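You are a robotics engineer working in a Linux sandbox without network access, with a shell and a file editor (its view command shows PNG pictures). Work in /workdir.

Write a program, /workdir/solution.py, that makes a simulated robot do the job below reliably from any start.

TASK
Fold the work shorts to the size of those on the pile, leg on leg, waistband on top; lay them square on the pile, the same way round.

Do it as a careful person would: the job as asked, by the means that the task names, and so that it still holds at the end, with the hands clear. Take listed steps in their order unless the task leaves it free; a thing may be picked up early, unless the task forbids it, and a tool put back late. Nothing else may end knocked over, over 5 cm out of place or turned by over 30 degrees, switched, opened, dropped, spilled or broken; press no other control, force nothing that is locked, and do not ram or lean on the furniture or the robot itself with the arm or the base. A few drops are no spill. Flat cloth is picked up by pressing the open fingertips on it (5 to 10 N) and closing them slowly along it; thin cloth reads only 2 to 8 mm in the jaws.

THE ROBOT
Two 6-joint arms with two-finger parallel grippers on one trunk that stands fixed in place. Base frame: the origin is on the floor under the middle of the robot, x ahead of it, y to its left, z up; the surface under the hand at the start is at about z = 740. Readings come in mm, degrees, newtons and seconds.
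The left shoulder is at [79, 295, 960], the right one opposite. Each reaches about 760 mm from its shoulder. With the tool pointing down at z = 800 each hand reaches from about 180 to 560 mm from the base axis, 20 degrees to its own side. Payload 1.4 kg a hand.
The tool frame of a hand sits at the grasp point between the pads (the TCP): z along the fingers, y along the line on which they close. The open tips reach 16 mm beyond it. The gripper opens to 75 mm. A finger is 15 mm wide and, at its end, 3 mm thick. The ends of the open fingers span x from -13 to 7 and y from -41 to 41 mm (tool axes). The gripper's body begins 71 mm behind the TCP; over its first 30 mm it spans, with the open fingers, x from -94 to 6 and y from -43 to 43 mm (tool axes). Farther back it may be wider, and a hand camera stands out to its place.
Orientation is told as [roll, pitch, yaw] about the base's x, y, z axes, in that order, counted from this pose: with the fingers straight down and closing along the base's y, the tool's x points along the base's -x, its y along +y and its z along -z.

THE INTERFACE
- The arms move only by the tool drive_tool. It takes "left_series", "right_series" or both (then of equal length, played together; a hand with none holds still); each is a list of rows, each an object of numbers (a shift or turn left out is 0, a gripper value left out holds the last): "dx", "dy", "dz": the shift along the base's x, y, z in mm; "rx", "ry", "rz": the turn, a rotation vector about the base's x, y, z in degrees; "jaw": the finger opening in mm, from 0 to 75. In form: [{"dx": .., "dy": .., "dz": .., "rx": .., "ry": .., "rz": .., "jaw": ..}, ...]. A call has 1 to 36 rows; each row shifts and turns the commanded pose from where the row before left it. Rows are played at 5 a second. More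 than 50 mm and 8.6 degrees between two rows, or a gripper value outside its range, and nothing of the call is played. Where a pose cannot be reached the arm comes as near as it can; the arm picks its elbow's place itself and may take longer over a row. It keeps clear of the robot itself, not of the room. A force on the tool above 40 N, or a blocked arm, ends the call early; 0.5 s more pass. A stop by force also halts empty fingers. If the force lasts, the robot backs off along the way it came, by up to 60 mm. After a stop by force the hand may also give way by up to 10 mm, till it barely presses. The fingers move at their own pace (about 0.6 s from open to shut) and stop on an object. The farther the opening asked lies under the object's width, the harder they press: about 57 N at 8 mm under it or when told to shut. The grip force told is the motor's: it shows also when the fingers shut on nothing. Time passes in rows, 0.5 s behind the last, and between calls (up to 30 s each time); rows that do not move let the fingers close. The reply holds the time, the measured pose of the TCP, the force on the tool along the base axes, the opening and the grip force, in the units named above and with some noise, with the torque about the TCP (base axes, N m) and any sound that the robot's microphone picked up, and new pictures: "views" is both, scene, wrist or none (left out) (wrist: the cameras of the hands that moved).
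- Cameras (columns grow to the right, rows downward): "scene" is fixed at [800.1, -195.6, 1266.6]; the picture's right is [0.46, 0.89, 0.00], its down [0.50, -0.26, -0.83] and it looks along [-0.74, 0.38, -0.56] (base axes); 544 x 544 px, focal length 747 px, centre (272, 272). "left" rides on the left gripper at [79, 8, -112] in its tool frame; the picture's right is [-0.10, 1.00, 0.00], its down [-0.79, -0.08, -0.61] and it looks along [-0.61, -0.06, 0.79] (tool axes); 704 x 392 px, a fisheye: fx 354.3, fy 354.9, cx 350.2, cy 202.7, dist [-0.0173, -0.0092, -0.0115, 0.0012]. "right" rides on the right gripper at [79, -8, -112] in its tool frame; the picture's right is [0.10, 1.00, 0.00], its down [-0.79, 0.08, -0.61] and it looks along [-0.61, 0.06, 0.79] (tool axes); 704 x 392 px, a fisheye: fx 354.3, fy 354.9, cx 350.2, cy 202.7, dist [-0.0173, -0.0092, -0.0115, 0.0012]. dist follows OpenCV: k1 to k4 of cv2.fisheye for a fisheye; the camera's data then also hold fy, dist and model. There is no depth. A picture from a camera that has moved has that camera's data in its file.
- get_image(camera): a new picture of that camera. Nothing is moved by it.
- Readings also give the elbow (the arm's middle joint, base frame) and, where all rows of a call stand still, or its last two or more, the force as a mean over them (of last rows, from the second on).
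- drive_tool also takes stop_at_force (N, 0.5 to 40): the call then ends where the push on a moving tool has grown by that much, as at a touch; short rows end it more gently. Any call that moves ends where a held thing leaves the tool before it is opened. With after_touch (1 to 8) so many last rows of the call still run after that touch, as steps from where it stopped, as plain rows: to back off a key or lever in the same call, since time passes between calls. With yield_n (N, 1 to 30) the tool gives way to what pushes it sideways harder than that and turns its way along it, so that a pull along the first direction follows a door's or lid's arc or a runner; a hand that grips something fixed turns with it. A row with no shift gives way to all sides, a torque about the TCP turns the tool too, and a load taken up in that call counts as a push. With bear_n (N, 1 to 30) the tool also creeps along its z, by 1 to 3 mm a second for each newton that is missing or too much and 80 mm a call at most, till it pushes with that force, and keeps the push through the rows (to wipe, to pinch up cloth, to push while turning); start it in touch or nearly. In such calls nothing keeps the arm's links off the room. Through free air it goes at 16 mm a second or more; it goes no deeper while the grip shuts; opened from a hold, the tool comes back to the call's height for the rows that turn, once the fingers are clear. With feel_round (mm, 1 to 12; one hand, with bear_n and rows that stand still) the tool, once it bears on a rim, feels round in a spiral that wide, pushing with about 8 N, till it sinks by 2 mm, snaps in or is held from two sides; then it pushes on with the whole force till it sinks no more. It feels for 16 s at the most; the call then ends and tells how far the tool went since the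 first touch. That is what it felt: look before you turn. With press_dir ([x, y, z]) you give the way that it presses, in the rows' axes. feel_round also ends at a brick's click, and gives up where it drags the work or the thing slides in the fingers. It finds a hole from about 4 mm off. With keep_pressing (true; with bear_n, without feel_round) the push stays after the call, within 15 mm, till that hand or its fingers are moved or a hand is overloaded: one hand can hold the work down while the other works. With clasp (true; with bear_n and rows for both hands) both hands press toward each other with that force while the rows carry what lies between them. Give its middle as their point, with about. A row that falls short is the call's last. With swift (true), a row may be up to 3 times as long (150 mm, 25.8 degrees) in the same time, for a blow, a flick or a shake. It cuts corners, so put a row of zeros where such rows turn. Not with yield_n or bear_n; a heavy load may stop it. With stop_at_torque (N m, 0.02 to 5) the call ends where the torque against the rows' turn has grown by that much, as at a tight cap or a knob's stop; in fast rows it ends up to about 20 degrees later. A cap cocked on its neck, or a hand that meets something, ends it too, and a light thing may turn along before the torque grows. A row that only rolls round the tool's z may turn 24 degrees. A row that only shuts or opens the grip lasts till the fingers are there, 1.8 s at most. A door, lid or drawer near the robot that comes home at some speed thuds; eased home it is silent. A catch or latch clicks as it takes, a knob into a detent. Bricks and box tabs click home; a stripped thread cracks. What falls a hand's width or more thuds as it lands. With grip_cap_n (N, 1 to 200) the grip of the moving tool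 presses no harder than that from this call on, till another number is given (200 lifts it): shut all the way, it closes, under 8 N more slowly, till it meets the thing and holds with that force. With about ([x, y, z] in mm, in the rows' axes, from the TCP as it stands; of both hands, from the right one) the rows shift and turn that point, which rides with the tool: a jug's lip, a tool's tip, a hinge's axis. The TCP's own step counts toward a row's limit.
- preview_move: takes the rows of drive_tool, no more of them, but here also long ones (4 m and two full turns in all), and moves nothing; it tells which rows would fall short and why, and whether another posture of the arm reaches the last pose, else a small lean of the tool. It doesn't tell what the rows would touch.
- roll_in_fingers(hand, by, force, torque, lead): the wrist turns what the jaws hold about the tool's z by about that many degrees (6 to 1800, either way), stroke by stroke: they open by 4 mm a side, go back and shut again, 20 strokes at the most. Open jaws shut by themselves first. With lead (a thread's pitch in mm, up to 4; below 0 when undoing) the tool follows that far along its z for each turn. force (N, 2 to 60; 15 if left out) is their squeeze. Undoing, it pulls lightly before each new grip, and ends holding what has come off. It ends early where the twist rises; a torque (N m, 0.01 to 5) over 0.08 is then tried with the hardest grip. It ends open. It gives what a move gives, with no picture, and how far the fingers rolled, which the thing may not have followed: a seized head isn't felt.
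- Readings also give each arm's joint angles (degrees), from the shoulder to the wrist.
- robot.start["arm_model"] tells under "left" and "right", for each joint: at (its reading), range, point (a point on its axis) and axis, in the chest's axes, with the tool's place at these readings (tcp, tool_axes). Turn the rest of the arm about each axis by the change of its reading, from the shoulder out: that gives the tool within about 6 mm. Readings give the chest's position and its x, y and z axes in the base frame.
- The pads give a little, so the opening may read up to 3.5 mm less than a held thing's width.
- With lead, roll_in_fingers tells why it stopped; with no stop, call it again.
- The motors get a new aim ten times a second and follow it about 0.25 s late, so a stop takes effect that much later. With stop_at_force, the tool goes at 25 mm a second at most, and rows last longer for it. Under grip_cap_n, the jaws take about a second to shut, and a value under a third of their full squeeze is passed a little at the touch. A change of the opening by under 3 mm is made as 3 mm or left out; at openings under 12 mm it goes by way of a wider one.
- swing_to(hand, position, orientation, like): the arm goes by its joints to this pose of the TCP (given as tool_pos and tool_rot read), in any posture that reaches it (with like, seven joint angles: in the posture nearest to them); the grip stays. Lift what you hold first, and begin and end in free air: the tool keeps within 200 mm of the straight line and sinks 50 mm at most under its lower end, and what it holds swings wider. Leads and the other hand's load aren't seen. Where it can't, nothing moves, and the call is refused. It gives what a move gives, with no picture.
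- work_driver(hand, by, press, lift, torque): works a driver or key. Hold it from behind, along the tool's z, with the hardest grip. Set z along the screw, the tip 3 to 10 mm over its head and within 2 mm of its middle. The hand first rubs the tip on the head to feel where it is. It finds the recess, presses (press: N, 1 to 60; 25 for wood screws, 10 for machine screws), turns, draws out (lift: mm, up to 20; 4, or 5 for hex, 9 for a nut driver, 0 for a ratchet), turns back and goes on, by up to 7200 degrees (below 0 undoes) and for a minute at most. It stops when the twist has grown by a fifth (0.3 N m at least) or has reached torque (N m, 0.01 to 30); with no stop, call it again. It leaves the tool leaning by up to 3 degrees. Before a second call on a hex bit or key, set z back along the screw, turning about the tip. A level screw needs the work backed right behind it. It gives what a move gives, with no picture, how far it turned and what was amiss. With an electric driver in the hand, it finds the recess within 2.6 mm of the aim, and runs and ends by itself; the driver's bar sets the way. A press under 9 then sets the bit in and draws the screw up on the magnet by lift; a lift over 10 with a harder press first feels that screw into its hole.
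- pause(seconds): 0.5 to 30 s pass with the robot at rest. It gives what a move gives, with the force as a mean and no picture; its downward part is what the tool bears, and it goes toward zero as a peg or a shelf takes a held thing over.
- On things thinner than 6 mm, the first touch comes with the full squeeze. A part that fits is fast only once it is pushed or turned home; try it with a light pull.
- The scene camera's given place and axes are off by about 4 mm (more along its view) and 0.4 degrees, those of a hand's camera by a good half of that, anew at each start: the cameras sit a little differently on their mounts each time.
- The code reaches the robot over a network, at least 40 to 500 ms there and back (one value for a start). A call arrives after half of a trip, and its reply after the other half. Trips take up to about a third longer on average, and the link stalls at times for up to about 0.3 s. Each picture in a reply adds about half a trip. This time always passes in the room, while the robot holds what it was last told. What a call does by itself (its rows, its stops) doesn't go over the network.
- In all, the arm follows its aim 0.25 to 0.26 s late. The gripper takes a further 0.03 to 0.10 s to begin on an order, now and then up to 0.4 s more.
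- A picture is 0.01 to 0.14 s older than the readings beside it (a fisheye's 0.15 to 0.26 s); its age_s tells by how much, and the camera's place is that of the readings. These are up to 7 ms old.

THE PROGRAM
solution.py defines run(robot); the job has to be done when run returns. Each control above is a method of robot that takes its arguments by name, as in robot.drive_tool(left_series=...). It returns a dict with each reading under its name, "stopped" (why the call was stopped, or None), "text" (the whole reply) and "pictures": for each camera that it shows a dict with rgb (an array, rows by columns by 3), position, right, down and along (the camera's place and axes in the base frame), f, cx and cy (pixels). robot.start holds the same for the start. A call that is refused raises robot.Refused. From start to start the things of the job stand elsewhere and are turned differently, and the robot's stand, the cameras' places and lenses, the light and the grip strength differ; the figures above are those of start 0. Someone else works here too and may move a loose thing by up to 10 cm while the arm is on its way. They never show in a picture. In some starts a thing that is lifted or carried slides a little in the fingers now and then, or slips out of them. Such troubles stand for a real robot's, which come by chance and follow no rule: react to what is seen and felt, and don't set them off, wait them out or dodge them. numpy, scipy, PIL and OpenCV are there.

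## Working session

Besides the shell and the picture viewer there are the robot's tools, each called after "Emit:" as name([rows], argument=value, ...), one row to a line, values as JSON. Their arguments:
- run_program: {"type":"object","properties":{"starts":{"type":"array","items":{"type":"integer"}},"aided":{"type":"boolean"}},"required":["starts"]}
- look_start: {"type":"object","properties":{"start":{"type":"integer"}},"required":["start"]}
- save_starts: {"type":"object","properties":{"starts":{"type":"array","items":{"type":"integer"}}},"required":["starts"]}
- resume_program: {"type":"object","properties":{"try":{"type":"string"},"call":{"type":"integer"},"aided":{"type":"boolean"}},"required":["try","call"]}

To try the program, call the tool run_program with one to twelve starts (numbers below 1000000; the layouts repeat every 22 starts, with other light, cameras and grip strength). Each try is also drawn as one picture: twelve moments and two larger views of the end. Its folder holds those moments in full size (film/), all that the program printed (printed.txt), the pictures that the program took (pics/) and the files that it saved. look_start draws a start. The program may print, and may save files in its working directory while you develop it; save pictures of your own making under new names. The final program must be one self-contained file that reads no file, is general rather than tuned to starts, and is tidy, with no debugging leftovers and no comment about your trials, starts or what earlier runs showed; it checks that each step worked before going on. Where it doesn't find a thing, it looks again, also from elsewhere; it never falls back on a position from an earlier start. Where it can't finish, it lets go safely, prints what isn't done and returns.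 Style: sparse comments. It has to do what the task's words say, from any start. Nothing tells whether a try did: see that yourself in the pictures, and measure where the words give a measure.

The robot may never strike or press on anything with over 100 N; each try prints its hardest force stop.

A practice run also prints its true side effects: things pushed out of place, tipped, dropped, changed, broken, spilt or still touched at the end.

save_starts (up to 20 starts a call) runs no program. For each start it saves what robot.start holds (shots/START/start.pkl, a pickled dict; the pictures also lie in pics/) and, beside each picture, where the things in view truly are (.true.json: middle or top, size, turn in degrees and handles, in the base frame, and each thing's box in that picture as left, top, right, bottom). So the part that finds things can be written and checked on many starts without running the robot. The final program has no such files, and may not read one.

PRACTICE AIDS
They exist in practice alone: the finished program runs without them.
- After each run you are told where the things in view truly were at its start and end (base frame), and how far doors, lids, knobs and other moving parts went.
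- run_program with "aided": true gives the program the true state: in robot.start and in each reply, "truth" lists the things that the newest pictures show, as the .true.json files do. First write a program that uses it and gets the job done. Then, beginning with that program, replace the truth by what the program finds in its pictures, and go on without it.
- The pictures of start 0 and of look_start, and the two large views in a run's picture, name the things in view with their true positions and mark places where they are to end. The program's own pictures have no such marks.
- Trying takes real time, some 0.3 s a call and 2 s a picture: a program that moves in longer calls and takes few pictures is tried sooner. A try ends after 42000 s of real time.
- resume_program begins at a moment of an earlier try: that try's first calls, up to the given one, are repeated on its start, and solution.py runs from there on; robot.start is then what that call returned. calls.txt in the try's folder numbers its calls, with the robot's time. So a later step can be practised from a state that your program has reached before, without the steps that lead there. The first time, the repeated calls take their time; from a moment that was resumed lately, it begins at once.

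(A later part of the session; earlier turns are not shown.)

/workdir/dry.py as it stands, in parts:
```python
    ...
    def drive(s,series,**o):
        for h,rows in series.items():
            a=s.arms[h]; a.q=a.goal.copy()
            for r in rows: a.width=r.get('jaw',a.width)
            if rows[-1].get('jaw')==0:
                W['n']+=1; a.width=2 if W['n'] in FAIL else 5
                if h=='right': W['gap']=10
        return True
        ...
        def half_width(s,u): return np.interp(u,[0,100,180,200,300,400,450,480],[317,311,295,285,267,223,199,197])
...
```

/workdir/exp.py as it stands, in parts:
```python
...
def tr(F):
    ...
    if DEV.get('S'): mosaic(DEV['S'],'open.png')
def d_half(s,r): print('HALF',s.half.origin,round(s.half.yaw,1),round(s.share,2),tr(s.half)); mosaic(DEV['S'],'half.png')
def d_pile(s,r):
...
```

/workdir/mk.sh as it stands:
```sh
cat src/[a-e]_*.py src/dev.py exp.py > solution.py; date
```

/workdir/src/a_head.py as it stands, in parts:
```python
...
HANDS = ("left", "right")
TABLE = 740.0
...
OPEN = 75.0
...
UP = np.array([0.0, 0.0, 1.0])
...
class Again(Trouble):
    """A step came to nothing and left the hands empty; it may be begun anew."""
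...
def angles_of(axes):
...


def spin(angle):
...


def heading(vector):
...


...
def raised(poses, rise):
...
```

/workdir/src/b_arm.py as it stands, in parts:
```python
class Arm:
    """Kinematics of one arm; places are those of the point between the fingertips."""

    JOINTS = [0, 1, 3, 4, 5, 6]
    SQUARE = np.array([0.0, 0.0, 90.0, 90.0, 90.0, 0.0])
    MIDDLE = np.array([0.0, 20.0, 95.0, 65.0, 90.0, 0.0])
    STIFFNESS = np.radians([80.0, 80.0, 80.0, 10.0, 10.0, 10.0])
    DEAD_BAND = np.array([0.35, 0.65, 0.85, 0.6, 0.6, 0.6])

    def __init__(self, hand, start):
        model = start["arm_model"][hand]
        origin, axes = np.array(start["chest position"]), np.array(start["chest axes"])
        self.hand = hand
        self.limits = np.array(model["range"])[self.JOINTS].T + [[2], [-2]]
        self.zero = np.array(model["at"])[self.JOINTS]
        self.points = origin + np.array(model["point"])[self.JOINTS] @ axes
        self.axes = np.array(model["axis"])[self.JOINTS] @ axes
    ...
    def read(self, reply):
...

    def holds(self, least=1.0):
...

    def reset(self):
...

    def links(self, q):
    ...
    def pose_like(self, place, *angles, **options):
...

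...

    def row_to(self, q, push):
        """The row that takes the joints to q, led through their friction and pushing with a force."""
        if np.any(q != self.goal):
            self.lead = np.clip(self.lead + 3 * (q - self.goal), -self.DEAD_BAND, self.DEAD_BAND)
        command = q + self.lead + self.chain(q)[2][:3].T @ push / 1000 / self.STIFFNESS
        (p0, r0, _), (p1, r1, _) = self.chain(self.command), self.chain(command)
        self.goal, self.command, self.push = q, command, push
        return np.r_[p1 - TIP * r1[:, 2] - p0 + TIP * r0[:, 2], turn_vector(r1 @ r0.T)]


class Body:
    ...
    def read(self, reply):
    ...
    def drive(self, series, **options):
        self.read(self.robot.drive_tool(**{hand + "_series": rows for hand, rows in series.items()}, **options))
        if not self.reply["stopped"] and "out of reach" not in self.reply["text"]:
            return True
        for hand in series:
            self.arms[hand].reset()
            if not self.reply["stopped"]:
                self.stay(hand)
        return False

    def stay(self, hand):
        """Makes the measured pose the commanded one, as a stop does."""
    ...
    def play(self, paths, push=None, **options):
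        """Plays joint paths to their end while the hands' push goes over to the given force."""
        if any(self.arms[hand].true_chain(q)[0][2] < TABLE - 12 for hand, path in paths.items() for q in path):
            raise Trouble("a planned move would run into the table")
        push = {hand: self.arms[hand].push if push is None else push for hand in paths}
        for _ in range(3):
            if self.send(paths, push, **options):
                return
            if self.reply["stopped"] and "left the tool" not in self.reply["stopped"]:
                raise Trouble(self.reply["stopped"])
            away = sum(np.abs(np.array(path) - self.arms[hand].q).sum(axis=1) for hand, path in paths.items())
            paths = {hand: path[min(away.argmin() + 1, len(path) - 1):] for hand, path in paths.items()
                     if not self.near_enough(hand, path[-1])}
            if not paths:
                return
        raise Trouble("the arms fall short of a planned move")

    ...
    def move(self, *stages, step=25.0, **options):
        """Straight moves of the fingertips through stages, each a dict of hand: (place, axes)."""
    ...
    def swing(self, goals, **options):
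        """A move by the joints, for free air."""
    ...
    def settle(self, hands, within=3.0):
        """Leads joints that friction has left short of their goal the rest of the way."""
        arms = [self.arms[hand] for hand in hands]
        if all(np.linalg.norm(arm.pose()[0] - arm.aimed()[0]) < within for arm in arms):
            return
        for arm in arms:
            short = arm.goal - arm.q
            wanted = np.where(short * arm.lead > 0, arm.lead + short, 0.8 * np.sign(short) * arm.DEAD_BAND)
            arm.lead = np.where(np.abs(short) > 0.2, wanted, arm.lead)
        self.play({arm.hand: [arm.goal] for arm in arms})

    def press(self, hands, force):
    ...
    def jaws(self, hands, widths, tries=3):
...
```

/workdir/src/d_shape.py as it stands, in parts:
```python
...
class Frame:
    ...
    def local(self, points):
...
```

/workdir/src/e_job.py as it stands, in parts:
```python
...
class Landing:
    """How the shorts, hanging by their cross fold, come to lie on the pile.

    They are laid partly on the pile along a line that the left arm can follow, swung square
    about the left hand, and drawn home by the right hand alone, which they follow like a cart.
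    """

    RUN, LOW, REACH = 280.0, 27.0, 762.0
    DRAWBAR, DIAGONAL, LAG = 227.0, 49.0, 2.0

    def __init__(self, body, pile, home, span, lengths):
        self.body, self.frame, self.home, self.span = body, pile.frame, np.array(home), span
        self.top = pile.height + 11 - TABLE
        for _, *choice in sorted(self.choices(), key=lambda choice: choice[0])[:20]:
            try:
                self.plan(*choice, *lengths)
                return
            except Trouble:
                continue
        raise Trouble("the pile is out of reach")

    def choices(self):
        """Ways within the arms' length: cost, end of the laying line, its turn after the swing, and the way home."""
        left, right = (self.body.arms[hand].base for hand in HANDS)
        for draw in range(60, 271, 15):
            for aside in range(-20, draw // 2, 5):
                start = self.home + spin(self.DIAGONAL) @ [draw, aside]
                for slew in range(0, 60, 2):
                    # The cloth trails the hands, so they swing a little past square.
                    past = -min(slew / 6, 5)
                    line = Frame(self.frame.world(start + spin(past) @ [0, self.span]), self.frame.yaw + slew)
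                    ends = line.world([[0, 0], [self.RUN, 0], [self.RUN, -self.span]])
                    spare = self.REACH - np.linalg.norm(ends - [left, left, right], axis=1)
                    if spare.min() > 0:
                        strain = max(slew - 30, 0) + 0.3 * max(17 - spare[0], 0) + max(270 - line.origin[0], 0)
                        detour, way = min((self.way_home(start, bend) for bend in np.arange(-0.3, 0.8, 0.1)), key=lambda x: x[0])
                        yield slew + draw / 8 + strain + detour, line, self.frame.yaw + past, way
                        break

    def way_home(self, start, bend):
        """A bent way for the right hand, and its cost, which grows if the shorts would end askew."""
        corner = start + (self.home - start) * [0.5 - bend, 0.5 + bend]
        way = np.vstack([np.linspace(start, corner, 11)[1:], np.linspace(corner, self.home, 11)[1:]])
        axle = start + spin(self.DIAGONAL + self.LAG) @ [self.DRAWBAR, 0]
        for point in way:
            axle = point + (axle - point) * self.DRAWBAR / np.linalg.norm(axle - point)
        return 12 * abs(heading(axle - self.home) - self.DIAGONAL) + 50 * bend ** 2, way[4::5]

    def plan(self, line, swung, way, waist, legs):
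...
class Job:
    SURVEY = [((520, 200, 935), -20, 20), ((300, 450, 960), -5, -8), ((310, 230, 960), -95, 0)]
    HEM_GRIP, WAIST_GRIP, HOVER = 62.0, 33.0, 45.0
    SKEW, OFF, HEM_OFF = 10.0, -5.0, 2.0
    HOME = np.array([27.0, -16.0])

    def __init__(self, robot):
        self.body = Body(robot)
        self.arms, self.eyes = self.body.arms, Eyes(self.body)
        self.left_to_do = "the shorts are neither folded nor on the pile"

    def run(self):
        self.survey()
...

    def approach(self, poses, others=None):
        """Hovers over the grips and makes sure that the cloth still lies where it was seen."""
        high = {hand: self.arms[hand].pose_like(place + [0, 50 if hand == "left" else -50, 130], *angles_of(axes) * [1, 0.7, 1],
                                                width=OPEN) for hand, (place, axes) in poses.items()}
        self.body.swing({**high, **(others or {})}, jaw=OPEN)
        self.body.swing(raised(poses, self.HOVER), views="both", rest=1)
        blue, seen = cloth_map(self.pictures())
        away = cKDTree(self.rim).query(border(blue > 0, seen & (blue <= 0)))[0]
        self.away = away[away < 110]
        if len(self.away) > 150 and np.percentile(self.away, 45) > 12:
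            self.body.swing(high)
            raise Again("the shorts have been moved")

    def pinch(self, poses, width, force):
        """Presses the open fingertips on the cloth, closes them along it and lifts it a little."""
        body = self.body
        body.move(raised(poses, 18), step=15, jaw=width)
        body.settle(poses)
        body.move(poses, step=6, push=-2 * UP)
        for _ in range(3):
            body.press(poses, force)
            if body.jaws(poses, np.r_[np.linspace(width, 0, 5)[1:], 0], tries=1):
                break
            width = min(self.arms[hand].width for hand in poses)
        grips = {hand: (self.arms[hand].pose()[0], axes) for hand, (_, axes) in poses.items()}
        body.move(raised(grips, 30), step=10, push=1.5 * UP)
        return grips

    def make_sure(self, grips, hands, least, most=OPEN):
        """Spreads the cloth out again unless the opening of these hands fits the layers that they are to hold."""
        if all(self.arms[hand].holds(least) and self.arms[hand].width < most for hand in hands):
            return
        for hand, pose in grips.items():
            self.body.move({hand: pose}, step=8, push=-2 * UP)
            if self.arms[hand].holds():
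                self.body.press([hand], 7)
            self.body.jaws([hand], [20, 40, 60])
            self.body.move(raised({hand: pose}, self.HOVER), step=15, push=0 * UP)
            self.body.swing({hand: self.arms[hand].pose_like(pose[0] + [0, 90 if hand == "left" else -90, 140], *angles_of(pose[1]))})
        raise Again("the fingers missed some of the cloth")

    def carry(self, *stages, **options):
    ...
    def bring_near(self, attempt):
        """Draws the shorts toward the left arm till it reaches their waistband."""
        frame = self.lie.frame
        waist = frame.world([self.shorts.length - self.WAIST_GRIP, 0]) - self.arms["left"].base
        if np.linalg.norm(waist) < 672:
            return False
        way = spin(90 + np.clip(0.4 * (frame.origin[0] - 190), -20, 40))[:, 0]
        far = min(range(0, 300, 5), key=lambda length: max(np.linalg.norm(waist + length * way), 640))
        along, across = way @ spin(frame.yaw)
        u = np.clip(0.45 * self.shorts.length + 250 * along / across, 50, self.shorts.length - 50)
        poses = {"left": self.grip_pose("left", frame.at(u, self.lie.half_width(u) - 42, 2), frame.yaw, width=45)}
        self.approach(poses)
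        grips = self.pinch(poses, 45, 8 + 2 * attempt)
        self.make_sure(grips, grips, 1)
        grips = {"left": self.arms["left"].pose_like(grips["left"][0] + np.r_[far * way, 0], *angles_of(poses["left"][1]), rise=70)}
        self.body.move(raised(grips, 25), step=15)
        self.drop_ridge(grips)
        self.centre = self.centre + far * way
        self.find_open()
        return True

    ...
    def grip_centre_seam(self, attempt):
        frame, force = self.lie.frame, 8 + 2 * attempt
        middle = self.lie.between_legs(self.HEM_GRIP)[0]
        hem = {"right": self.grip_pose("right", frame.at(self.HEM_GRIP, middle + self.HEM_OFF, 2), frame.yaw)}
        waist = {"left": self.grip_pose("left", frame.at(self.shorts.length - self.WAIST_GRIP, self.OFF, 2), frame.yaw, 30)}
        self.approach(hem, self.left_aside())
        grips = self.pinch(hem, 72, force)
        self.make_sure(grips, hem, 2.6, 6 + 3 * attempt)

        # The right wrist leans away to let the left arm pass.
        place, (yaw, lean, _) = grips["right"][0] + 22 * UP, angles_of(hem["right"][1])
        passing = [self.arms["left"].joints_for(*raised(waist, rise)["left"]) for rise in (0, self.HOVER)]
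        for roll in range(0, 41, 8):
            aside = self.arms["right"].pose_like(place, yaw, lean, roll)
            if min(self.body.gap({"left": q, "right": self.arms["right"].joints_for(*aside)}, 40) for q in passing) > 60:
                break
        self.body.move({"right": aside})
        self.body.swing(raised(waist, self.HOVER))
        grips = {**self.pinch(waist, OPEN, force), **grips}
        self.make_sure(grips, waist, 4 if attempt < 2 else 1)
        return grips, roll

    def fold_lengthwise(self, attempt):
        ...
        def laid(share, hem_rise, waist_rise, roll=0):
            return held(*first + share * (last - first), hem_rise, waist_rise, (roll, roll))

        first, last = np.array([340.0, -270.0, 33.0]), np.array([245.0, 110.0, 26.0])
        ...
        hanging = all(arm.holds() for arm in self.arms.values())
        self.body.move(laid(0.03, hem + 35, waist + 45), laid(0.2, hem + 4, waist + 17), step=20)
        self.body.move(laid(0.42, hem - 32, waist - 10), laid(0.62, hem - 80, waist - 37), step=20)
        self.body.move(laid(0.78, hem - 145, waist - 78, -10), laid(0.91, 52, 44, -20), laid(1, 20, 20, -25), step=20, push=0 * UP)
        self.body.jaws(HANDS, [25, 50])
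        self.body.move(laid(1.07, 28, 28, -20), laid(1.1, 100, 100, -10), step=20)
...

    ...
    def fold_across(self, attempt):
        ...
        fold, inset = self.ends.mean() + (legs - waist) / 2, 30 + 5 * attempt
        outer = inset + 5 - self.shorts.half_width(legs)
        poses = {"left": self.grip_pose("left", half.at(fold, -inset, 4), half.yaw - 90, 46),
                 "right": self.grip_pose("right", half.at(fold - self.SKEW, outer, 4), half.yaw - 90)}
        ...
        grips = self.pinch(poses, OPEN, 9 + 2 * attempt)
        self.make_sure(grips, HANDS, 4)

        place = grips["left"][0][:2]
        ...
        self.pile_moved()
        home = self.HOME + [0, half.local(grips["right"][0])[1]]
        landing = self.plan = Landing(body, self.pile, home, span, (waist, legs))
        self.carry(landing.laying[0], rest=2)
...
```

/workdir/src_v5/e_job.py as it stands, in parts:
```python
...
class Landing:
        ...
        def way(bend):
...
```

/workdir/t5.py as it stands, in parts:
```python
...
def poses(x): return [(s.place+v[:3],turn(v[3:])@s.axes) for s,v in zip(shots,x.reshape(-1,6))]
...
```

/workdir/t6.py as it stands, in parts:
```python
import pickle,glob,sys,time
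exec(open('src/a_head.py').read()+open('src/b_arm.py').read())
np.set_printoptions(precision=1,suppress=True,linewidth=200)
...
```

```bash
cd /workdir && cp -r src src_v6 && python3 - <<'E'
import re
def sub(f,a,b):
    s=open(f).read(); assert s.count(a)==1,(f,a,s.count(a)); open(f,'w').write(s.replace(a,b))
B='src/b_arm.py'; J='src/e_job.py'
sub(B,"""    DEAD_BAND = np.array([0.35, 0.65, 0.85, 0.6, 0.6, 0.6])
""","")
sub(B,'''    def row_to(self, q, push):''','''    def lag(self, q):
        """How far friction keeps each joint behind its command; it grows with the weight carried."""
        tip, _, points, _ = self.links(q)
        arm, hand = np.linalg.norm(np.diff([points[1, :2], points[3, :2], tip[:2]], axis=0), axis=1)
        return np.array([0.35, arm / 380, 0.85, 0.55 + hand / 300, 0.65, 0.65])

    def row_to(self, q, push):''')
sub(B,"""            self.lead = np.clip(self.lead + 3 * (q - self.goal), -self.DEAD_BAND, self.DEAD_BAND)
""","""            lag = self.lag(q)
            self.lead = np.clip(self.lead + 4 * (q - self.goal), -lag, lag)
""")
sub(B,"0.8 * np.sign(short) * arm.DEAD_BAND)","0.8 * np.sign(short) * arm.lag(arm.q))")
sub(B,"""        for hand in series:
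            self.arms[hand].reset()
            if not self.reply["stopped"]:
                self.stay(hand)
        return False
""","""        for hand in HANDS if self.reply["stopped"] else series:
            self.arms[hand].reset()
            if not self.reply["stopped"]:
                self.stay(hand)
        return False
""")
sub(J,"""        for _ in range(3):
            body.press(poses, force)
            if body.jaws(poses, np.r_[np.linspace(width, 0, 5)[1:], 0], tries=1):
                break
            width = min(self.arms[hand].width for hand in poses)
""","""        body.press(poses, force)
        if not body.jaws(poses, np.multiply(width, [0.8, 0.6, 0.4, 0, 0]), tries=1):
            body.press(poses, force)
            body.jaws(poses, [0, 0])
""")
sub(J,'''    def make_sure(self, grips, hands, least, most=OPEN):
        """Spreads the cloth out again unless the opening of these hands fits the layers that they are to hold."""
        if all(self.arms[hand].holds(least) and self.arms[hand].width < most for hand in hands):
            return
        for hand, pose in grips.items():
            self.body.move({hand: pose}, step=8, push=-2 * UP)
            if self.arms[hand].holds():
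                self.body.press([hand], 7)
            self.body.jaws([hand], [20, 40, 60])
            self.body.move(raised({hand: pose}, self.HOVER), step=15, push=0 * UP)
            self.body.swing({hand: self.arms[hand].pose_like(pose[0] + [0, 90 if hand == "left" else -90, 140], *angles_of(pose[1]))})
        raise Again("the fingers missed some of the cloth")
''','''    def make_sure(self, hand, least, most, *pinches):
        """Spreads the pinched cloth out again unless the hand's opening fits the layers that it is to hold."""
        if least < self.arms[hand].width < most:
            return
        for grips in pinches:
            self.spread(grips)
        raise Again(f"the {hand} hand missed some of the cloth")

    def spread(self, grips):
        full = {hand: pose for hand, pose in grips.items() if self.arms[hand].holds()}
        if full:
            self.body.move(raised(full, 2), step=8, push=-2 * UP)
            self.body.press(full, 7)
        self.body.jaws(grips, [20, 40, 60, OPEN])
        self.body.move(raised(grips, self.HOVER), step=15, push=0 * UP)
        self.body.swing(self.clear_of(grips, 90))
''')
sub(J,'''    def approach(self, poses, others=None):
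        """Hovers over the grips and makes sure that the cloth still lies where it was seen."""
        high = {hand: self.arms[hand].pose_like(place + [0, 50 if hand == "left" else -50, 130], *angles_of(axes) * [1, 0.7, 1],
                                                width=OPEN) for hand, (place, axes) in poses.items()}
''','''    def clear_of(self, poses, aside):
        return {hand: self.arms[hand].pose_like(place + [0, aside if hand == "left" else -aside, 130],
                                                *angles_of(axes) * [1, 0.7, 1], width=OPEN)
                for hand, (place, axes) in poses.items()}

    def approach(self, poses, others=None):
        """Hovers over the grips and makes sure that the cloth still lies where it was seen."""
        high = self.clear_of(poses, 50)
''')
sub(J,"self.make_sure(grips, grips, 1)",'self.make_sure("left", 1, OPEN, grips)')
sub(J,"""        grips = self.pinch(hem, 72, force)
        self.make_sure(grips, hem, 2.6, 6 + 3 * attempt)
""","""        hem = self.pinch(hem, 72, force)
        self.make_sure("right", 2.6, 7 + 3 * attempt, hem)
""")
sub(J,"""grips["right"][0] + 22 * UP, angles_of(hem["right"][1])""","""hem["right"][0] + 22 * UP, angles_of(hem["right"][1])""")
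sub(J,"""        grips = {**self.pinch(waist, OPEN, force), **grips}
        self.make_sure(grips, waist, 4 if attempt < 2 else 1)
        return grips, roll
""","""        waist = self.pinch(waist, OPEN, force)
        self.make_sure("left", 4 if attempt < 2 else 1, OPEN, waist, hem)
        return {**waist, **hem}, roll
""")
sub(J,"""        self.body.move(laid(0.03, hem + 35, waist + 45), laid(0.2, hem + 4, waist + 17), step=20)
        self.body.move(laid(0.42, hem - 32, waist - 10), laid(0.62, hem - 80, waist - 37), step=20)
        self.body.move(laid(0.78, hem - 145, waist - 78, -10), laid(0.91, 52, 44, -20), laid(1, 20, 20, -25), step=20, push=0 * UP)
""","""        self.body.move(laid(0.03, hem + 35, waist + 36), laid(0.2, hem + 4, waist + 15), step=20)
        self.body.move(laid(0.42, hem - 32, waist - 2), laid(0.62, hem - 80, waist - 20), step=20)
        self.body.move(laid(0.78, hem - 145, waist - 62, -10), laid(0.91, 52, 50, -20), laid(1, 20, 20, -25), step=20, push=0 * UP)
""")
sub(J,"""        outer = inset + 5 - self.shorts.half_width(legs)
""","""        outer = inset + 15 - self.shorts.half_width(legs)
""")
sub(J,"""        self.make_sure(grips, HANDS, 4)
""","""        self.make_sure("left", self.LEAST, OPEN, grips)
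        self.make_sure("right", 5 if attempt < 3 else 1, OPEN, grips)
""")
sub(J,"SKEW, OFF, HEM_OFF = 10.0, -5.0, 2.0","SKEW, OFF, HEM_OFF, LEAST = 5.0, -3.0, 2.0, 2.8")
sub(J,"HOME = np.array([27.0, -16.0])","HOME = np.array([30.0, -16.0])")
sub(J,"""        home = self.HOME + [0, half.local(grips["right"][0])[1]]
""","""        gathered = max(self.shorts.length - np.ptp(self.ends) - 15, 0)
        home = self.HOME + [0.4 * gathered, half.local(grips["right"][0])[1]]
""")
sub(J,"""    DRAWBAR, DIAGONAL, LAG = 227.0, 49.0, 2.0
""","""    AXLE = np.array([0.62, -0.285])
""")
sub(J,"""        self.top = pile.height + 11 - TABLE
""","""        self.top = pile.height + 11 - TABLE
        self.drawbar = self.AXLE * [pile.length, pile.width] - self.home
""")
sub(J,"start = self.home + spin(self.DIAGONAL) @ [draw, aside]","start = self.home + spin(heading(self.drawbar)) @ [draw, aside]")
sub(J,"past = -min(slew / 6, 5)","past = -min(slew / 8, 3.5)")
sub(J,"""        axle = start + spin(self.DIAGONAL + self.LAG) @ [self.DRAWBAR, 0]
        for point in way:
            axle = point + (axle - point) * self.DRAWBAR / np.linalg.norm(axle - point)
        return 12 * abs(heading(axle - self.home) - self.DIAGONAL) + 50 * bend ** 2, way[4::5]
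""","""        axle = start + self.drawbar
        for point in way:
            axle = point + (axle - point) * np.linalg.norm(self.drawbar) / np.linalg.norm(axle - point)
        return 12 * abs(heading(axle - self.home) - heading(self.drawbar)) + 50 * bend ** 2, way[4::5]
""")
sub('exp.py',"round(s.share,2),tr(s.half))","round(s.share,2),getattr(s,'ends',0),tr(s.half))")
sub('dry.py',"a.width=2 if W['n'] in FAIL else 5","a.width=2 if W['n'] in FAIL else 5.5")
E
(N=1 python3 dry.py 0 1 2 3 4 5 6 7 8 9 10 > tmp/d1.txt 2>&1 &  N=1 python3 dry.py 11 12 13 14 15 16 17 18 19 20 21 > tmp/d2.txt 2>&1; wait); cat tmp/d1.txt tmp/d2.txt
```

```text
START 0 [190.  80.] (331, -448, -99) [ 298. -274.] 14.0 [39. 45.] [20. 23.]
START 1 [241. -68.] (464, -594, -81) [ 424. -354.] 30.0 [ 87. 123.] [69. 25.]
START 2 [190. -21.] (338, -514, -86) [ 278. -342.] 10.0 [49. 57.] [24. 28.] gap (36, 'release:1129/fold_across:1109')
START 3 [194. -25.] (446, -542, -95) [ 408. -371.] 44.0 [39. 45.] [20. 23.]
START 4 [189. -20.] (412, -527, -80) [ 335. -364.] 16.0 [49. 57.] [25. 28.]
START 5 [188. -23.] (372, -531, -76) [ 286. -359.] 4.0 [59. 68.] [29. 34.]
START 6 [192.  84.] (320, -429, -90) [ 274. -244.] 0.0 [59. 68.] [29. 34.]
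START 7 [190. -19.] (433, -532, -96) [ 394. -364.] 42.0 [39. 45.] [20. 23.]
START 8 [187. -23.] (372, -511, -86) [ 305. -351.] 16.0 [39. 45.] [20. 23.]
START 9 [238. -70.] (437, -601, -93) [ 472. -325.] 46.0 [108. 164.] [87. 33.]
START 10 [188. -21.] (422, -550, -102) [ 414. -373.] 52.0 [49. 57.] [25. 28.]
START 11 [190. -67.] (457, -582, -79) [ 414. -351.] 26.0 [ 94. 117.] [57. 47.]
START 12 [190.  82.] (361, -455, -94) [ 316. -288.] 16.0 [39. 45.] [20. 23.]
START 13 [194. -26.] (429, -529, -85) [ 366. -370.] 28.0 [39. 45.] [20. 23.]
START 14 [191. -22.] (426, -531, -88) [ 372. -369.] 32.0 [39. 45.] [20. 23.]
START 15 [187. -22.] (315, -536, -96) [ 276. -371.] 26.0 [39. 45.] [20. 23.]
START 16 [189. -19.] (318, -520, -86) [ 270. -325.] 6.0 [69. 80.] [34. 40.]
START 17 [242.  31.] (410, -508, -93) [ 369. -344.] 32.0 [39. 45.] [20. 23.]
START 18 [189. -72.] (374, -576, -91) [ 352. -377.] 32.0 [65. 83.] [45. 25.]
START 19 [189. -18.] (350, -551, -106) [ 342. -377.] 46.0 [39. 45.] [20. 23.]
START 20 [189. -18.] (405, -562, -92) [ 356. -394.] 36.0 [39. 45.] [20. 23.]
START 21 [191. -17.] (396, -558, -82) [ 330. -391.] 22.0 [49. 57.] [24. 28.]
```

```bash
cd /workdir && V=1 N=1 python3 dry.py 2 | tail -22 | cut -c1-200; for d in runs/027_* runs/028_*; do echo $d $(grep -o 'gap -\?[0-9]* ' $d/out.txt | awk '{print $2}' | sort -n | head -5 | tr '\n' ' '); done; cat runs/027_*/out.txt | grep -A2 '^#' | tail -40 | cut -c1-200
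```

```text
  play 15 approach:934/fold_across:1090 gap 168 168 clear 163 wall 100 172 l [380. 242. 874.][-70.  32.  -0.] r [445. -54. 874.][-70.  -0.   0.]
  play 3 approach:935/fold_across:1090 gap 100 100 clear 71 wall 457 707 l [380. 192. 789.][-70.  46.  -0.] r [445.  -4. 789.][-70.  -0.   0.]
  play 2 pinch:946/fold_across:1091 gap 100 100 clear 43 wall 458 740 l [380. 192. 762.][-70.  46.  -0.] r [445.  -4. 762.][-70.  -0.   0.]
  play 4 pinch:948/fold_across:1091 gap 99 99 clear 25 wall 458 740 l [380. 192. 744.][-70.  46.  -0.] r [445.  -4. 744.][-70.  -0.   0.]
  play 3 pinch:949/fold_across:1091 gap 99 99 clear 25 wall 458 740 l [380. 192. 744.][-70.  46.  -0.] r [445.  -4. 744.][-70.  -0.   0.]
  play 4 pinch:954/fold_across:1091 gap 94 94 clear 33 wall 458 740 l [380. 192. 774.][-70.  46.  -0.] r [445.  -4. 774.][-70.  -0.   0.]
  play 24 carry:975/fold_across:1097 gap 93 94 clear 75 wall 449 535 l [ 510.   22. 1033.][-70.  46.  20.] r [ 579. -171. 1033.][-70.  -0.  32.]
  play 13 carry:975/fold_across:1104 gap 98 114 clear 264 wall 177 255 l [ 551. -281. 1033.][-81.  49.  77.] r [ 596. -482. 1033.][-77.  -0.  47.]
  play 15 fold_across:1106/persist:823 gap 86 86 clear 141 wall 138 221 l [ 395. -316.  894.][-77.  46.  41.] r [ 440. -517.  894.][-77.  -0.  35.]
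  play 9 fold_across:1107/persist:823 gap 55 60 clear 44 wall 104 189 l [ 278. -342.  799.][-77.  46.  11.] r [ 323. -544.  799.][-77.  -0.  35.]
  play 6 fold_across:1108/persist:823 gap 54 56 clear 32 wall 105 191 l [ 278. -342.  799.][-89.  46.  23.] r [ 283. -548.  799.][-89.  -0.  35.]
  play 9 release:1129/fold_across:1109 gap 36 63 clear 22 wall 442 609 l [ 274. -252.  909.][-89.  46.  23.]
  play 2 carry:975/draw_home:1118 gap 64 65 clear 42 wall 99 187 r [ 271. -563.  799.][-87.  -0.  35.]
  play 2 carry:975/draw_home:1118 gap 66 67 clear 47 wall 83 171 r [ 260. -578.  799.][-87.   0.  35.]
  play 2 carry:975/draw_home:1118 gap 68 70 clear 56 wall 68 154 r [ 248. -593.  799.][-87.   0.  35.]
  play 2 carry:975/draw_home:1118 gap 71 72 clear 68 wall 53 137 r [ 237. -607.  799.][-87.   0.  35.]
  play 8 release:1129/fold_across:1111 gap 69 69 clear 78 wall 50 131 r [ 201. -589.  909.][-87.   0.  35.]
  play 13 inspect:1133/run:818 gap 105 476 clear 99 wall 539 695 l [400. 150. 960.][-30.  10.   0.]
  play 7 look:838/look_at_pile:851 gap 396 396 clear 107 wall 80 159 r [ 340. -388.  990.][-98. -19.   6.]
  play 5 look:838/look_at_pile:851 gap 420 468 clear 172 wall 101 175 r [ 340. -558.  990.][-102.   -7.   12.]
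  play 14 inspect:1135/run:818 gap 195 195 clear 94 wall 129 200 r [ 330. -200.  990.][0. 3. 0.]
START 2 [190. -21.] (338, -514, -86) [ 278. -342.] 10.0 [49. 57.] [24. 28.] gap (36, 'release:1129/fold_across:1109')
runs/027_start1 -12 -11 -11 -6 -6
runs/028_start177 77 80 80 81 82
runs/028_start179 57 69 70 71 72
runs/028_start182 84 84 85 87 88
runs/028_start185 56 71 72 73 74
runs/028_start186 68 68 71 80 80
runs/028_start187 59 61 61 62 63
runs/028_start188 63 74 74 74 79
runs/028_start191 65 68 76 78 78
runs/028_start194 61 67 68 75 79
runs/028_start195 78 80 80 80 81
runs/028_start196 56 65 69 69 71
runs/028_start197 60 65 66 67 69
#10 t 19.2 real 14 rows 5 gap 135 
    r [352.4 -47.3 894.2] err[ 2.3  2.7 -5.8][ 0.2 -0.4 -0.6] F[-0.3, 0.8, -2.4] w74.9 g0.1
   T [[240, 247, 747], [240, -387, 746], [720, -268, 747], [719, 125, 751]] neck [720 -70 742] top 758.0 open 1.0
#11 t 20.8 real 15 rows 4 gap 99 
    r [296.8  -3.5 853.3] err[-3.3 -3.6  3.3][-0.1  0.1  0.7] F[0.1, 0.1, 0.8] w74.9 g0.1
   T [[240, 247, 747], [240, -387, 746], [720, -268, 747], [719, 125, 751]] neck [720 -70 742] top 758.0 open 1.0
#12 t 22.2 real 16 rows 3 gap 127 
    r [326.1 -31.8 803. ] err[-4.  -1.9  3. ][-0.3  0.4 -0.6] F[0.4, 0.1, 1.7] w74.9 g0.2
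   T [[240, 247, 747], [240, -387, 746], [720, -268, 747], [719, 125, 751]] neck [720 -70 742] top 758.0 open 1.0
#13 t 23.7 real 17 rows 2 gap 97 
    r [298.6   0.6 802.9] err[-1.5  0.5  2.9][ 0.4 -0.1  0.5] F[-0.4, -0.4, 1.0] w74.9 g0.0
   T [[240, 247, 747], [240, -387, 746], [720, -268, 747], [719, 125, 751]] neck [720 -70 742] top 758.0 open 1.0
--
#14 t 25.9 real 19 rows 9 gap -5 
    r [322.9  97.  857.6] err[ -7.1 -83.1 -42.5][ -8.2   8.4 -13.6] F[-3.3, -13.3, -2.0] w74.6 g0.0
    !! right hand out of reach, approached as far as the arm can: row 7 (row 7: the arm would meet the other arm; short by 9.0 mm and 2.0 degrees)
--
#15 t 28.1 real 21 rows 4 gap -6 
    r [323.3  94.7 859.8] err[ -6.7 -85.4 -40.3][ -9.2   8.3 -12.9] F[-4.1, -13.8, -3.2] w74.6 g0.1
    !! right hand out of reach, approached as far as the arm can: row 2 (row 2: the arm would meet the other arm; short by 18.0 mm and 4.0 degrees)
--
#16 t 30.1 real 22 rows 3 gap -6 
    r [323.3  91.9 861.8] err[ -6.8 -88.1 -38.2][-10.1   8.3 -12.3] F[-4.0, -10.3, -2.8] w74.6 g0.0
    !! right hand out of reach, approached as far as the arm can: row 1 (row 1: the arm would meet the other arm; short by 11.0 mm and 2.0 degrees)
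--
#17 t 32.9 real 24 rows 5 gap 99 
    r [296.9  -8.8 792.5] err[-3.2 -8.9 -7.5][-2.3  1.   1. ] F[3.5, 4.2, -2.0] w74.9 g0.0
   T [[240, 247, 747], [240, -387, 746], [720, -268, 747], [719, 125, 751]] neck [720 -70 742] top 758.0 open 1.0
#18 t 34.6 real 25 rows 5 gap 134 
    r [353.6 -45.8 894.6] err[ 3.5  4.2 -5.4][ 0.3 -0.7 -0.7] F[0.0, 0.2, -2.1] w74.9 g0.1
   T [[240, 247, 747], [240, -387, 746], [720, -268, 747], [719, 125, 751]] neck [720 -70 742] top 758.0 open 1.0
#19 t 36.2 real 26 rows 4 gap 96 
    r [298.2  -0.7 854.8] err[-1.9 -0.7  4.8][-0.1  0.2  0.9] F[-0.1, 0.3, 1.3] w74.9 g0.0
   T [[240, 247, 747], [240, -387, 746], [720, -268, 747], [719, 125, 751]] neck [720 -70 742] top 758.0 open 1.0
#20 t 37.6 real 27 rows 3 gap 126 
    r [326.6 -31.  803.9] err[-3.5 -1.1  3.9][-0.4  0.6 -0.5] F[0.3, -0.3, 0.8] w74.9 g0.1
   T [[240, 247, 747], [240, -387, 746], [720, -268, 747], [719, 125, 751]] neck [720 -70 742] top 758.0 open 1.0
#21 t 38.9 real 28 rows 2 gap 97 
    r [298.8   0.1 801.6] err[-1.3  0.   1.6][ 0.2 -0.1  0.8] F[1.3, 1.9, 1.0] w74.9 g0.1
   T [[240, 247, 747], [240, -387, 746], [720, -268, 747], [719, 125, 751]] neck [720 -70 742] top 758.0 open 1.0
```

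```bash
cd /workdir && sh mk.sh && python3 -c "import solution"
```

```text
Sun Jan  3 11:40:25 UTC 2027
```

Emit:
run_program(starts=[198,199,200,202,203,205,206,208,209,211,213,215], aided=true)

```text
start 198: the program ran to its end; ended at 215 s after 67 calls; force stops 0; side effects: none; picture: runs/029_start198/film.png
truly, at the start (base frame, mm): work shorts middle [428.0, 80.0, 743.0], its own corners (two of the hem, then the upper outer ends) [[190.0, 397.0, 747.0], [190.0, -237.0, 746.0], [670.0, -118.0, 747.0], [669.0, 275.0, 751.0]], the middle of its top edge [670.0, 80.0, 742.0], 100% lying open; folded work shorts middle [331.0, -448.0, 764.0], turned -99.0 degrees; folded work shorts middle [338.0, -442.0, 748.0], turned -102.0 degrees
truly, at the end (base frame, mm): work shorts middle [319.0, -432.0, 782.0], its own corners (two of the hem, then the upper outer ends) [[366.0, -615.0, 781.0], [356.0, -602.0, 773.0], [453.0, -506.0, 795.0], [454.0, -513.0, 776.0]], the middle of its top edge [482.0, -333.0, 774.0], 31% lying open; folded work shorts middle [331.0, -448.0, 764.0], turned -99.0 degrees; folded work shorts middle [337.0, -443.0, 748.0], turned -102.0 degrees

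start 199: the program ran to its end; ended at 243 s after 82 calls; force stops 0; side effects: none; picture: runs/029_start199/film.png
truly, at the start (base frame, mm): work shorts middle [478.0, -70.0, 743.0], its own corners (two of the hem, then the upper outer ends) [[240.0, 247.0, 747.0], [240.0, -387.0, 746.0], [720.0, -268.0, 747.0], [719.0, 125.0, 751.0]], the middle of its top edge [720.0, -70.0, 742.0], 100% lying open; folded work shorts middle [464.0, -594.0, 764.0], turned -81.0 degrees; folded work shorts middle [469.0, -587.0, 748.0], turned -84.0 degrees
truly, at the end (base frame, mm): work shorts middle [452.0, -577.0, 781.0], its own corners (two of the hem, then the upper outer ends) [[560.0, -739.0, 775.0], [539.0, -750.0, 769.0], [604.0, -609.0, 789.0], [595.0, -606.0, 774.0]], the middle of its top edge [576.0, -428.0, 780.0], 30% lying open

start 200: the program ran to its end; ended at 201 s after 67 calls; force stops 0; side effects: none; picture: runs/029_start200/film.png
truly, at the start (base frame, mm): work shorts middle [428.0, -20.0, 743.0], its own corners (two of the hem, then the upper outer ends) [[190.0, 297.0, 747.0], [190.0, -337.0, 746.0], [670.0, -218.0, 747.0], [669.0, 175.0, 751.0]], the middle of its top edge [670.0, -20.0, 742.0], 100% lying open; folded work shorts middle [338.0, -514.0, 764.0], turned -86.0 degrees; folded work shorts middle [343.0, -507.0, 748.0], turned -88.0 degrees
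truly, at the end (base frame, mm): work shorts middle [324.0, -498.0, 781.0], its own corners (two of the hem, then the upper outer ends) [[443.0, -632.0, 760.0], [410.0, -664.0, 773.0], [476.0, -528.0, 792.0], [466.0, -539.0, 779.0]], the middle of its top edge [448.0, -355.0, 776.0], 31% lying open; folded work shorts middle [338.0, -514.0, 764.0], turned -86.0 degrees; folded work shorts middle [343.0, -507.0, 748.0], turned -88.0 degrees

start 202: the program ran to its end; ended at 254 s after 85 calls; force stops 0; side effects: none; picture: runs/029_start202/film.png
truly, at the start (base frame, mm): work shorts middle [428.0, -20.0, 743.0], its own corners (two of the hem, then the upper outer ends) [[190.0, 297.0, 747.0], [190.0, -337.0, 746.0], [670.0, -218.0, 747.0], [669.0, 175.0, 751.0]], the middle of its top edge [670.0, -20.0, 742.0], 100% lying open; folded work shorts middle [412.0, -527.0, 764.0], turned -80.0 degrees; folded work shorts middle [416.0, -520.0, 748.0], turned -82.0 degrees
truly, at the end (base frame, mm): work shorts middle [381.0, -494.0, 782.0], its own corners (two of the hem, then the upper outer ends) [[512.0, -624.0, 786.0], [477.0, -646.0, 774.0], [534.0, -516.0, 790.0], [517.0, -512.0, 773.0]], the middle of its top edge [492.0, -341.0, 777.0], 31% lying open; folded work shorts middle [411.0, -527.0, 764.0], turned -80.0 degrees; folded work shorts middle [416.0, -520.0, 748.0], turned -82.0 degrees

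start 203: the program ran to its end; ended at 223 s after 69 calls; force stops 0; side effects: none; picture: runs/029_start203/film.png
truly, at the start (base frame, mm): work shorts middle [428.0, -20.0, 743.0], its own corners (two of the hem, then the upper outer ends) [[190.0, 297.0, 747.0], [190.0, -337.0, 746.0], [670.0, -218.0, 747.0], [669.0, 175.0, 751.0]], the middle of its top edge [670.0, -20.0, 742.0], 100% lying open; folded work shorts middle [372.0, -531.0, 764.0], turned -76.0 degrees; folded work shorts middle [376.0, -524.0, 748.0], turned -78.0 degrees
truly, at the end (base frame, mm): work shorts middle [350.0, -518.0, 781.0], its own corners (two of the hem, then the upper outer ends) [[475.0, -661.0, 773.0], [454.0, -680.0, 766.0], [509.0, -524.0, 790.0], [498.0, -525.0, 776.0]], the middle of its top edge [454.0, -351.0, 780.0], 31% lying open; folded work shorts middle [372.0, -532.0, 764.0], turned -76.0 degrees; folded work shorts middle [376.0, -524.0, 748.0], turned -78.0 degrees

start 205: the program ran to its end; ended at 208 s after 69 calls; force stops 0; side effects: none; picture: runs/029_start205/film.png
truly, at the start (base frame, mm): work shorts middle [428.0, -20.0, 743.0], its own corners (two of the hem, then the upper outer ends) [[190.0, 297.0, 747.0], [190.0, -337.0, 746.0], [670.0, -218.0, 747.0], [669.0, 175.0, 751.0]], the middle of its top edge [670.0, -20.0, 742.0], 100% lying open; folded work shorts middle [433.0, -532.0, 764.0], turned -96.0 degrees; folded work shorts middle [439.0, -527.0, 748.0], turned -98.0 degrees
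truly, at the end (base frame, mm): work shorts middle [417.0, -516.0, 782.0], its own corners (two of the hem, then the upper outer ends) [[489.0, -694.0, 771.0], [454.0, -700.0, 773.0], [563.0, -573.0, 798.0], [558.0, -566.0, 775.0]], the middle of its top edge [571.0, -392.0, 784.0], 32% lying open; folded work shorts middle [427.0, -535.0, 764.0], turned -97.0 degrees; folded work shorts middle [438.0, -527.0, 748.0], turned -98.0 degrees

start 206: the program ran to its end; ended at 202 s after 67 calls; force stops 0; side effects: none; picture: runs/029_start206/film.png
truly, at the start (base frame, mm): work shorts middle [428.0, -20.0, 743.0], its own corners (two of the hem, then the upper outer ends) [[190.0, 297.0, 747.0], [190.0, -337.0, 746.0], [670.0, -218.0, 747.0], [669.0, 175.0, 751.0]], the middle of its top edge [670.0, -20.0, 742.0], 100% lying open; folded work shorts middle [372.0, -511.0, 764.0], turned -86.0 degrees; folded work shorts middle [378.0, -504.0, 748.0], turned -89.0 degrees
truly, at the end (base frame, mm): work shorts middle [355.0, -481.0, 781.0], its own corners (two of the hem, then the upper outer ends) [[444.0, -646.0, 772.0], [421.0, -662.0, 773.0], [510.0, -514.0, 794.0], [504.0, -511.0, 778.0]], the middle of its top edge [483.0, -330.0, 781.0], 31% lying open; folded work shorts middle [372.0, -511.0, 764.0], turned -86.0 degrees; folded work shorts middle [378.0, -505.0, 748.0], turned -89.0 degrees

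start 208: the program ran to its end; ended at 209 s after 67 calls; force stops 0; side effects: none; picture: runs/029_start208/film.png
truly, at the start (base frame, mm): work shorts middle [428.0, -20.0, 743.0], its own corners (two of the hem, then the upper outer ends) [[190.0, 297.0, 747.0], [190.0, -337.0, 746.0], [670.0, -218.0, 747.0], [669.0, 175.0, 751.0]], the middle of its top edge [670.0, -20.0, 742.0], 100% lying open
truly, at the end (base frame, mm): work shorts middle [419.0, -521.0, 781.0], its own corners (two of the hem, then the upper outer ends) [[470.0, -701.0, 761.0], [449.0, -695.0, 773.0], [555.0, -598.0, 791.0], [550.0, -604.0, 777.0]], the middle of its top edge [583.0, -422.0, 775.0], 31% lying open; folded work shorts middle [422.0, -550.0, 764.0], turned -102.0 degrees; folded work shorts middle [429.0, -545.0, 748.0], turned -105.0 degrees

start 209: the program ran to its end; ended at 210 s after 71 calls; force stops 0; side effects: none; picture: runs/029_start209/film.png
truly, at the start (base frame, mm): work shorts middle [428.0, -70.0, 743.0], its own corners (two of the hem, then the upper outer ends) [[190.0, 247.0, 747.0], [190.0, -387.0, 746.0], [670.0, -268.0, 747.0], [669.0, 125.0, 751.0]], the middle of its top edge [670.0, -70.0, 742.0], 100% lying open
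truly, at the end (base frame, mm): work shorts middle [446.0, -565.0, 782.0], its own corners (two of the hem, then the upper outer ends) [[556.0, -697.0, 773.0], [522.0, -727.0, 773.0], [592.0, -597.0, 814.0], [600.0, -596.0, 780.0]], the middle of its top edge [582.0, -429.0, 786.0], 32% lying open

start 211: the program ran to its end; ended at 215 s after 68 calls; force stops 0; side effects: none; picture: runs/029_start211/film.png
truly, at the start (base frame, mm): work shorts middle [428.0, -20.0, 743.0], its own corners (two of the hem, then the upper outer ends) [[190.0, 297.0, 747.0], [190.0, -337.0, 746.0], [670.0, -218.0, 747.0], [669.0, 175.0, 751.0]], the middle of its top edge [670.0, -20.0, 742.0], 100% lying open; folded work shorts middle [429.0, -529.0, 764.0], turned -85.0 degrees; folded work shorts middle [434.0, -523.0, 748.0], turned -88.0 degrees
truly, at the end (base frame, mm): work shorts middle [414.0, -510.0, 781.0], its own corners (two of the hem, then the upper outer ends) [[514.0, -664.0, 773.0], [496.0, -678.0, 773.0], [566.0, -554.0, 796.0], [566.0, -542.0, 775.0]], the middle of its top edge [552.0, -366.0, 786.0], 31% lying open; folded work shorts middle [429.0, -529.0, 764.0], turned -85.0 degrees; folded work shorts middle [434.0, -523.0, 748.0], turned -88.0 degrees

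start 213: the program ran to its end; ended at 214 s after 68 calls; force stops 0; side effects: none; picture: runs/029_start213/film.png
truly, at the start (base frame, mm): work shorts middle [428.0, -20.0, 743.0], its own corners (two of the hem, then the upper outer ends) [[190.0, 297.0, 747.0], [190.0, -337.0, 746.0], [670.0, -218.0, 747.0], [669.0, 175.0, 751.0]], the middle of its top edge [670.0, -20.0, 742.0], 100% lying open; folded work shorts middle [315.0, -536.0, 764.0], turned -96.0 degrees; folded work shorts middle [321.0, -530.0, 748.0], turned -99.0 degrees
truly, at the end (base frame, mm): work shorts middle [302.0, -512.0, 782.0], its own corners (two of the hem, then the upper outer ends) [[380.0, -680.0, 786.0], [352.0, -686.0, 773.0], [437.0, -587.0, 796.0], [434.0, -582.0, 774.0]], the middle of its top edge [465.0, -409.0, 776.0], 31% lying open; folded work shorts middle [315.0, -536.0, 764.0], turned -96.0 degrees; folded work shorts middle [321.0, -531.0, 748.0], turned -99.0 degrees

start 215: the program ran to its end; ended at 268 s after 83 calls; force stops 0; side effects: none; picture: runs/029_start215/film.png
truly, at the start (base frame, mm): work shorts middle [478.0, 30.0, 743.0], its own corners (two of the hem, then the upper outer ends) [[240.0, 347.0, 747.0], [240.0, -287.0, 746.0], [720.0, -168.0, 747.0], [719.0, 225.0, 751.0]], the middle of its top edge [720.0, 30.0, 742.0], 100% lying open; folded work shorts middle [410.0, -508.0, 764.0], turned -93.0 degrees; folded work shorts middle [416.0, -502.0, 748.0], turned -95.0 degrees
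truly, at the end (base frame, mm): work shorts middle [397.0, -488.0, 781.0], its own corners (two of the hem, then the upper outer ends) [[479.0, -648.0, 772.0], [448.0, -668.0, 773.0], [534.0, -559.0, 788.0], [540.0, -544.0, 777.0]], the middle of its top edge [544.0, -366.0, 793.0], 31% lying open; folded work shorts middle [410.0, -508.0, 764.0], turned -92.0 degrees; folded work shorts middle [416.0, -502.0, 748.0], turned -95.0 degrees
```

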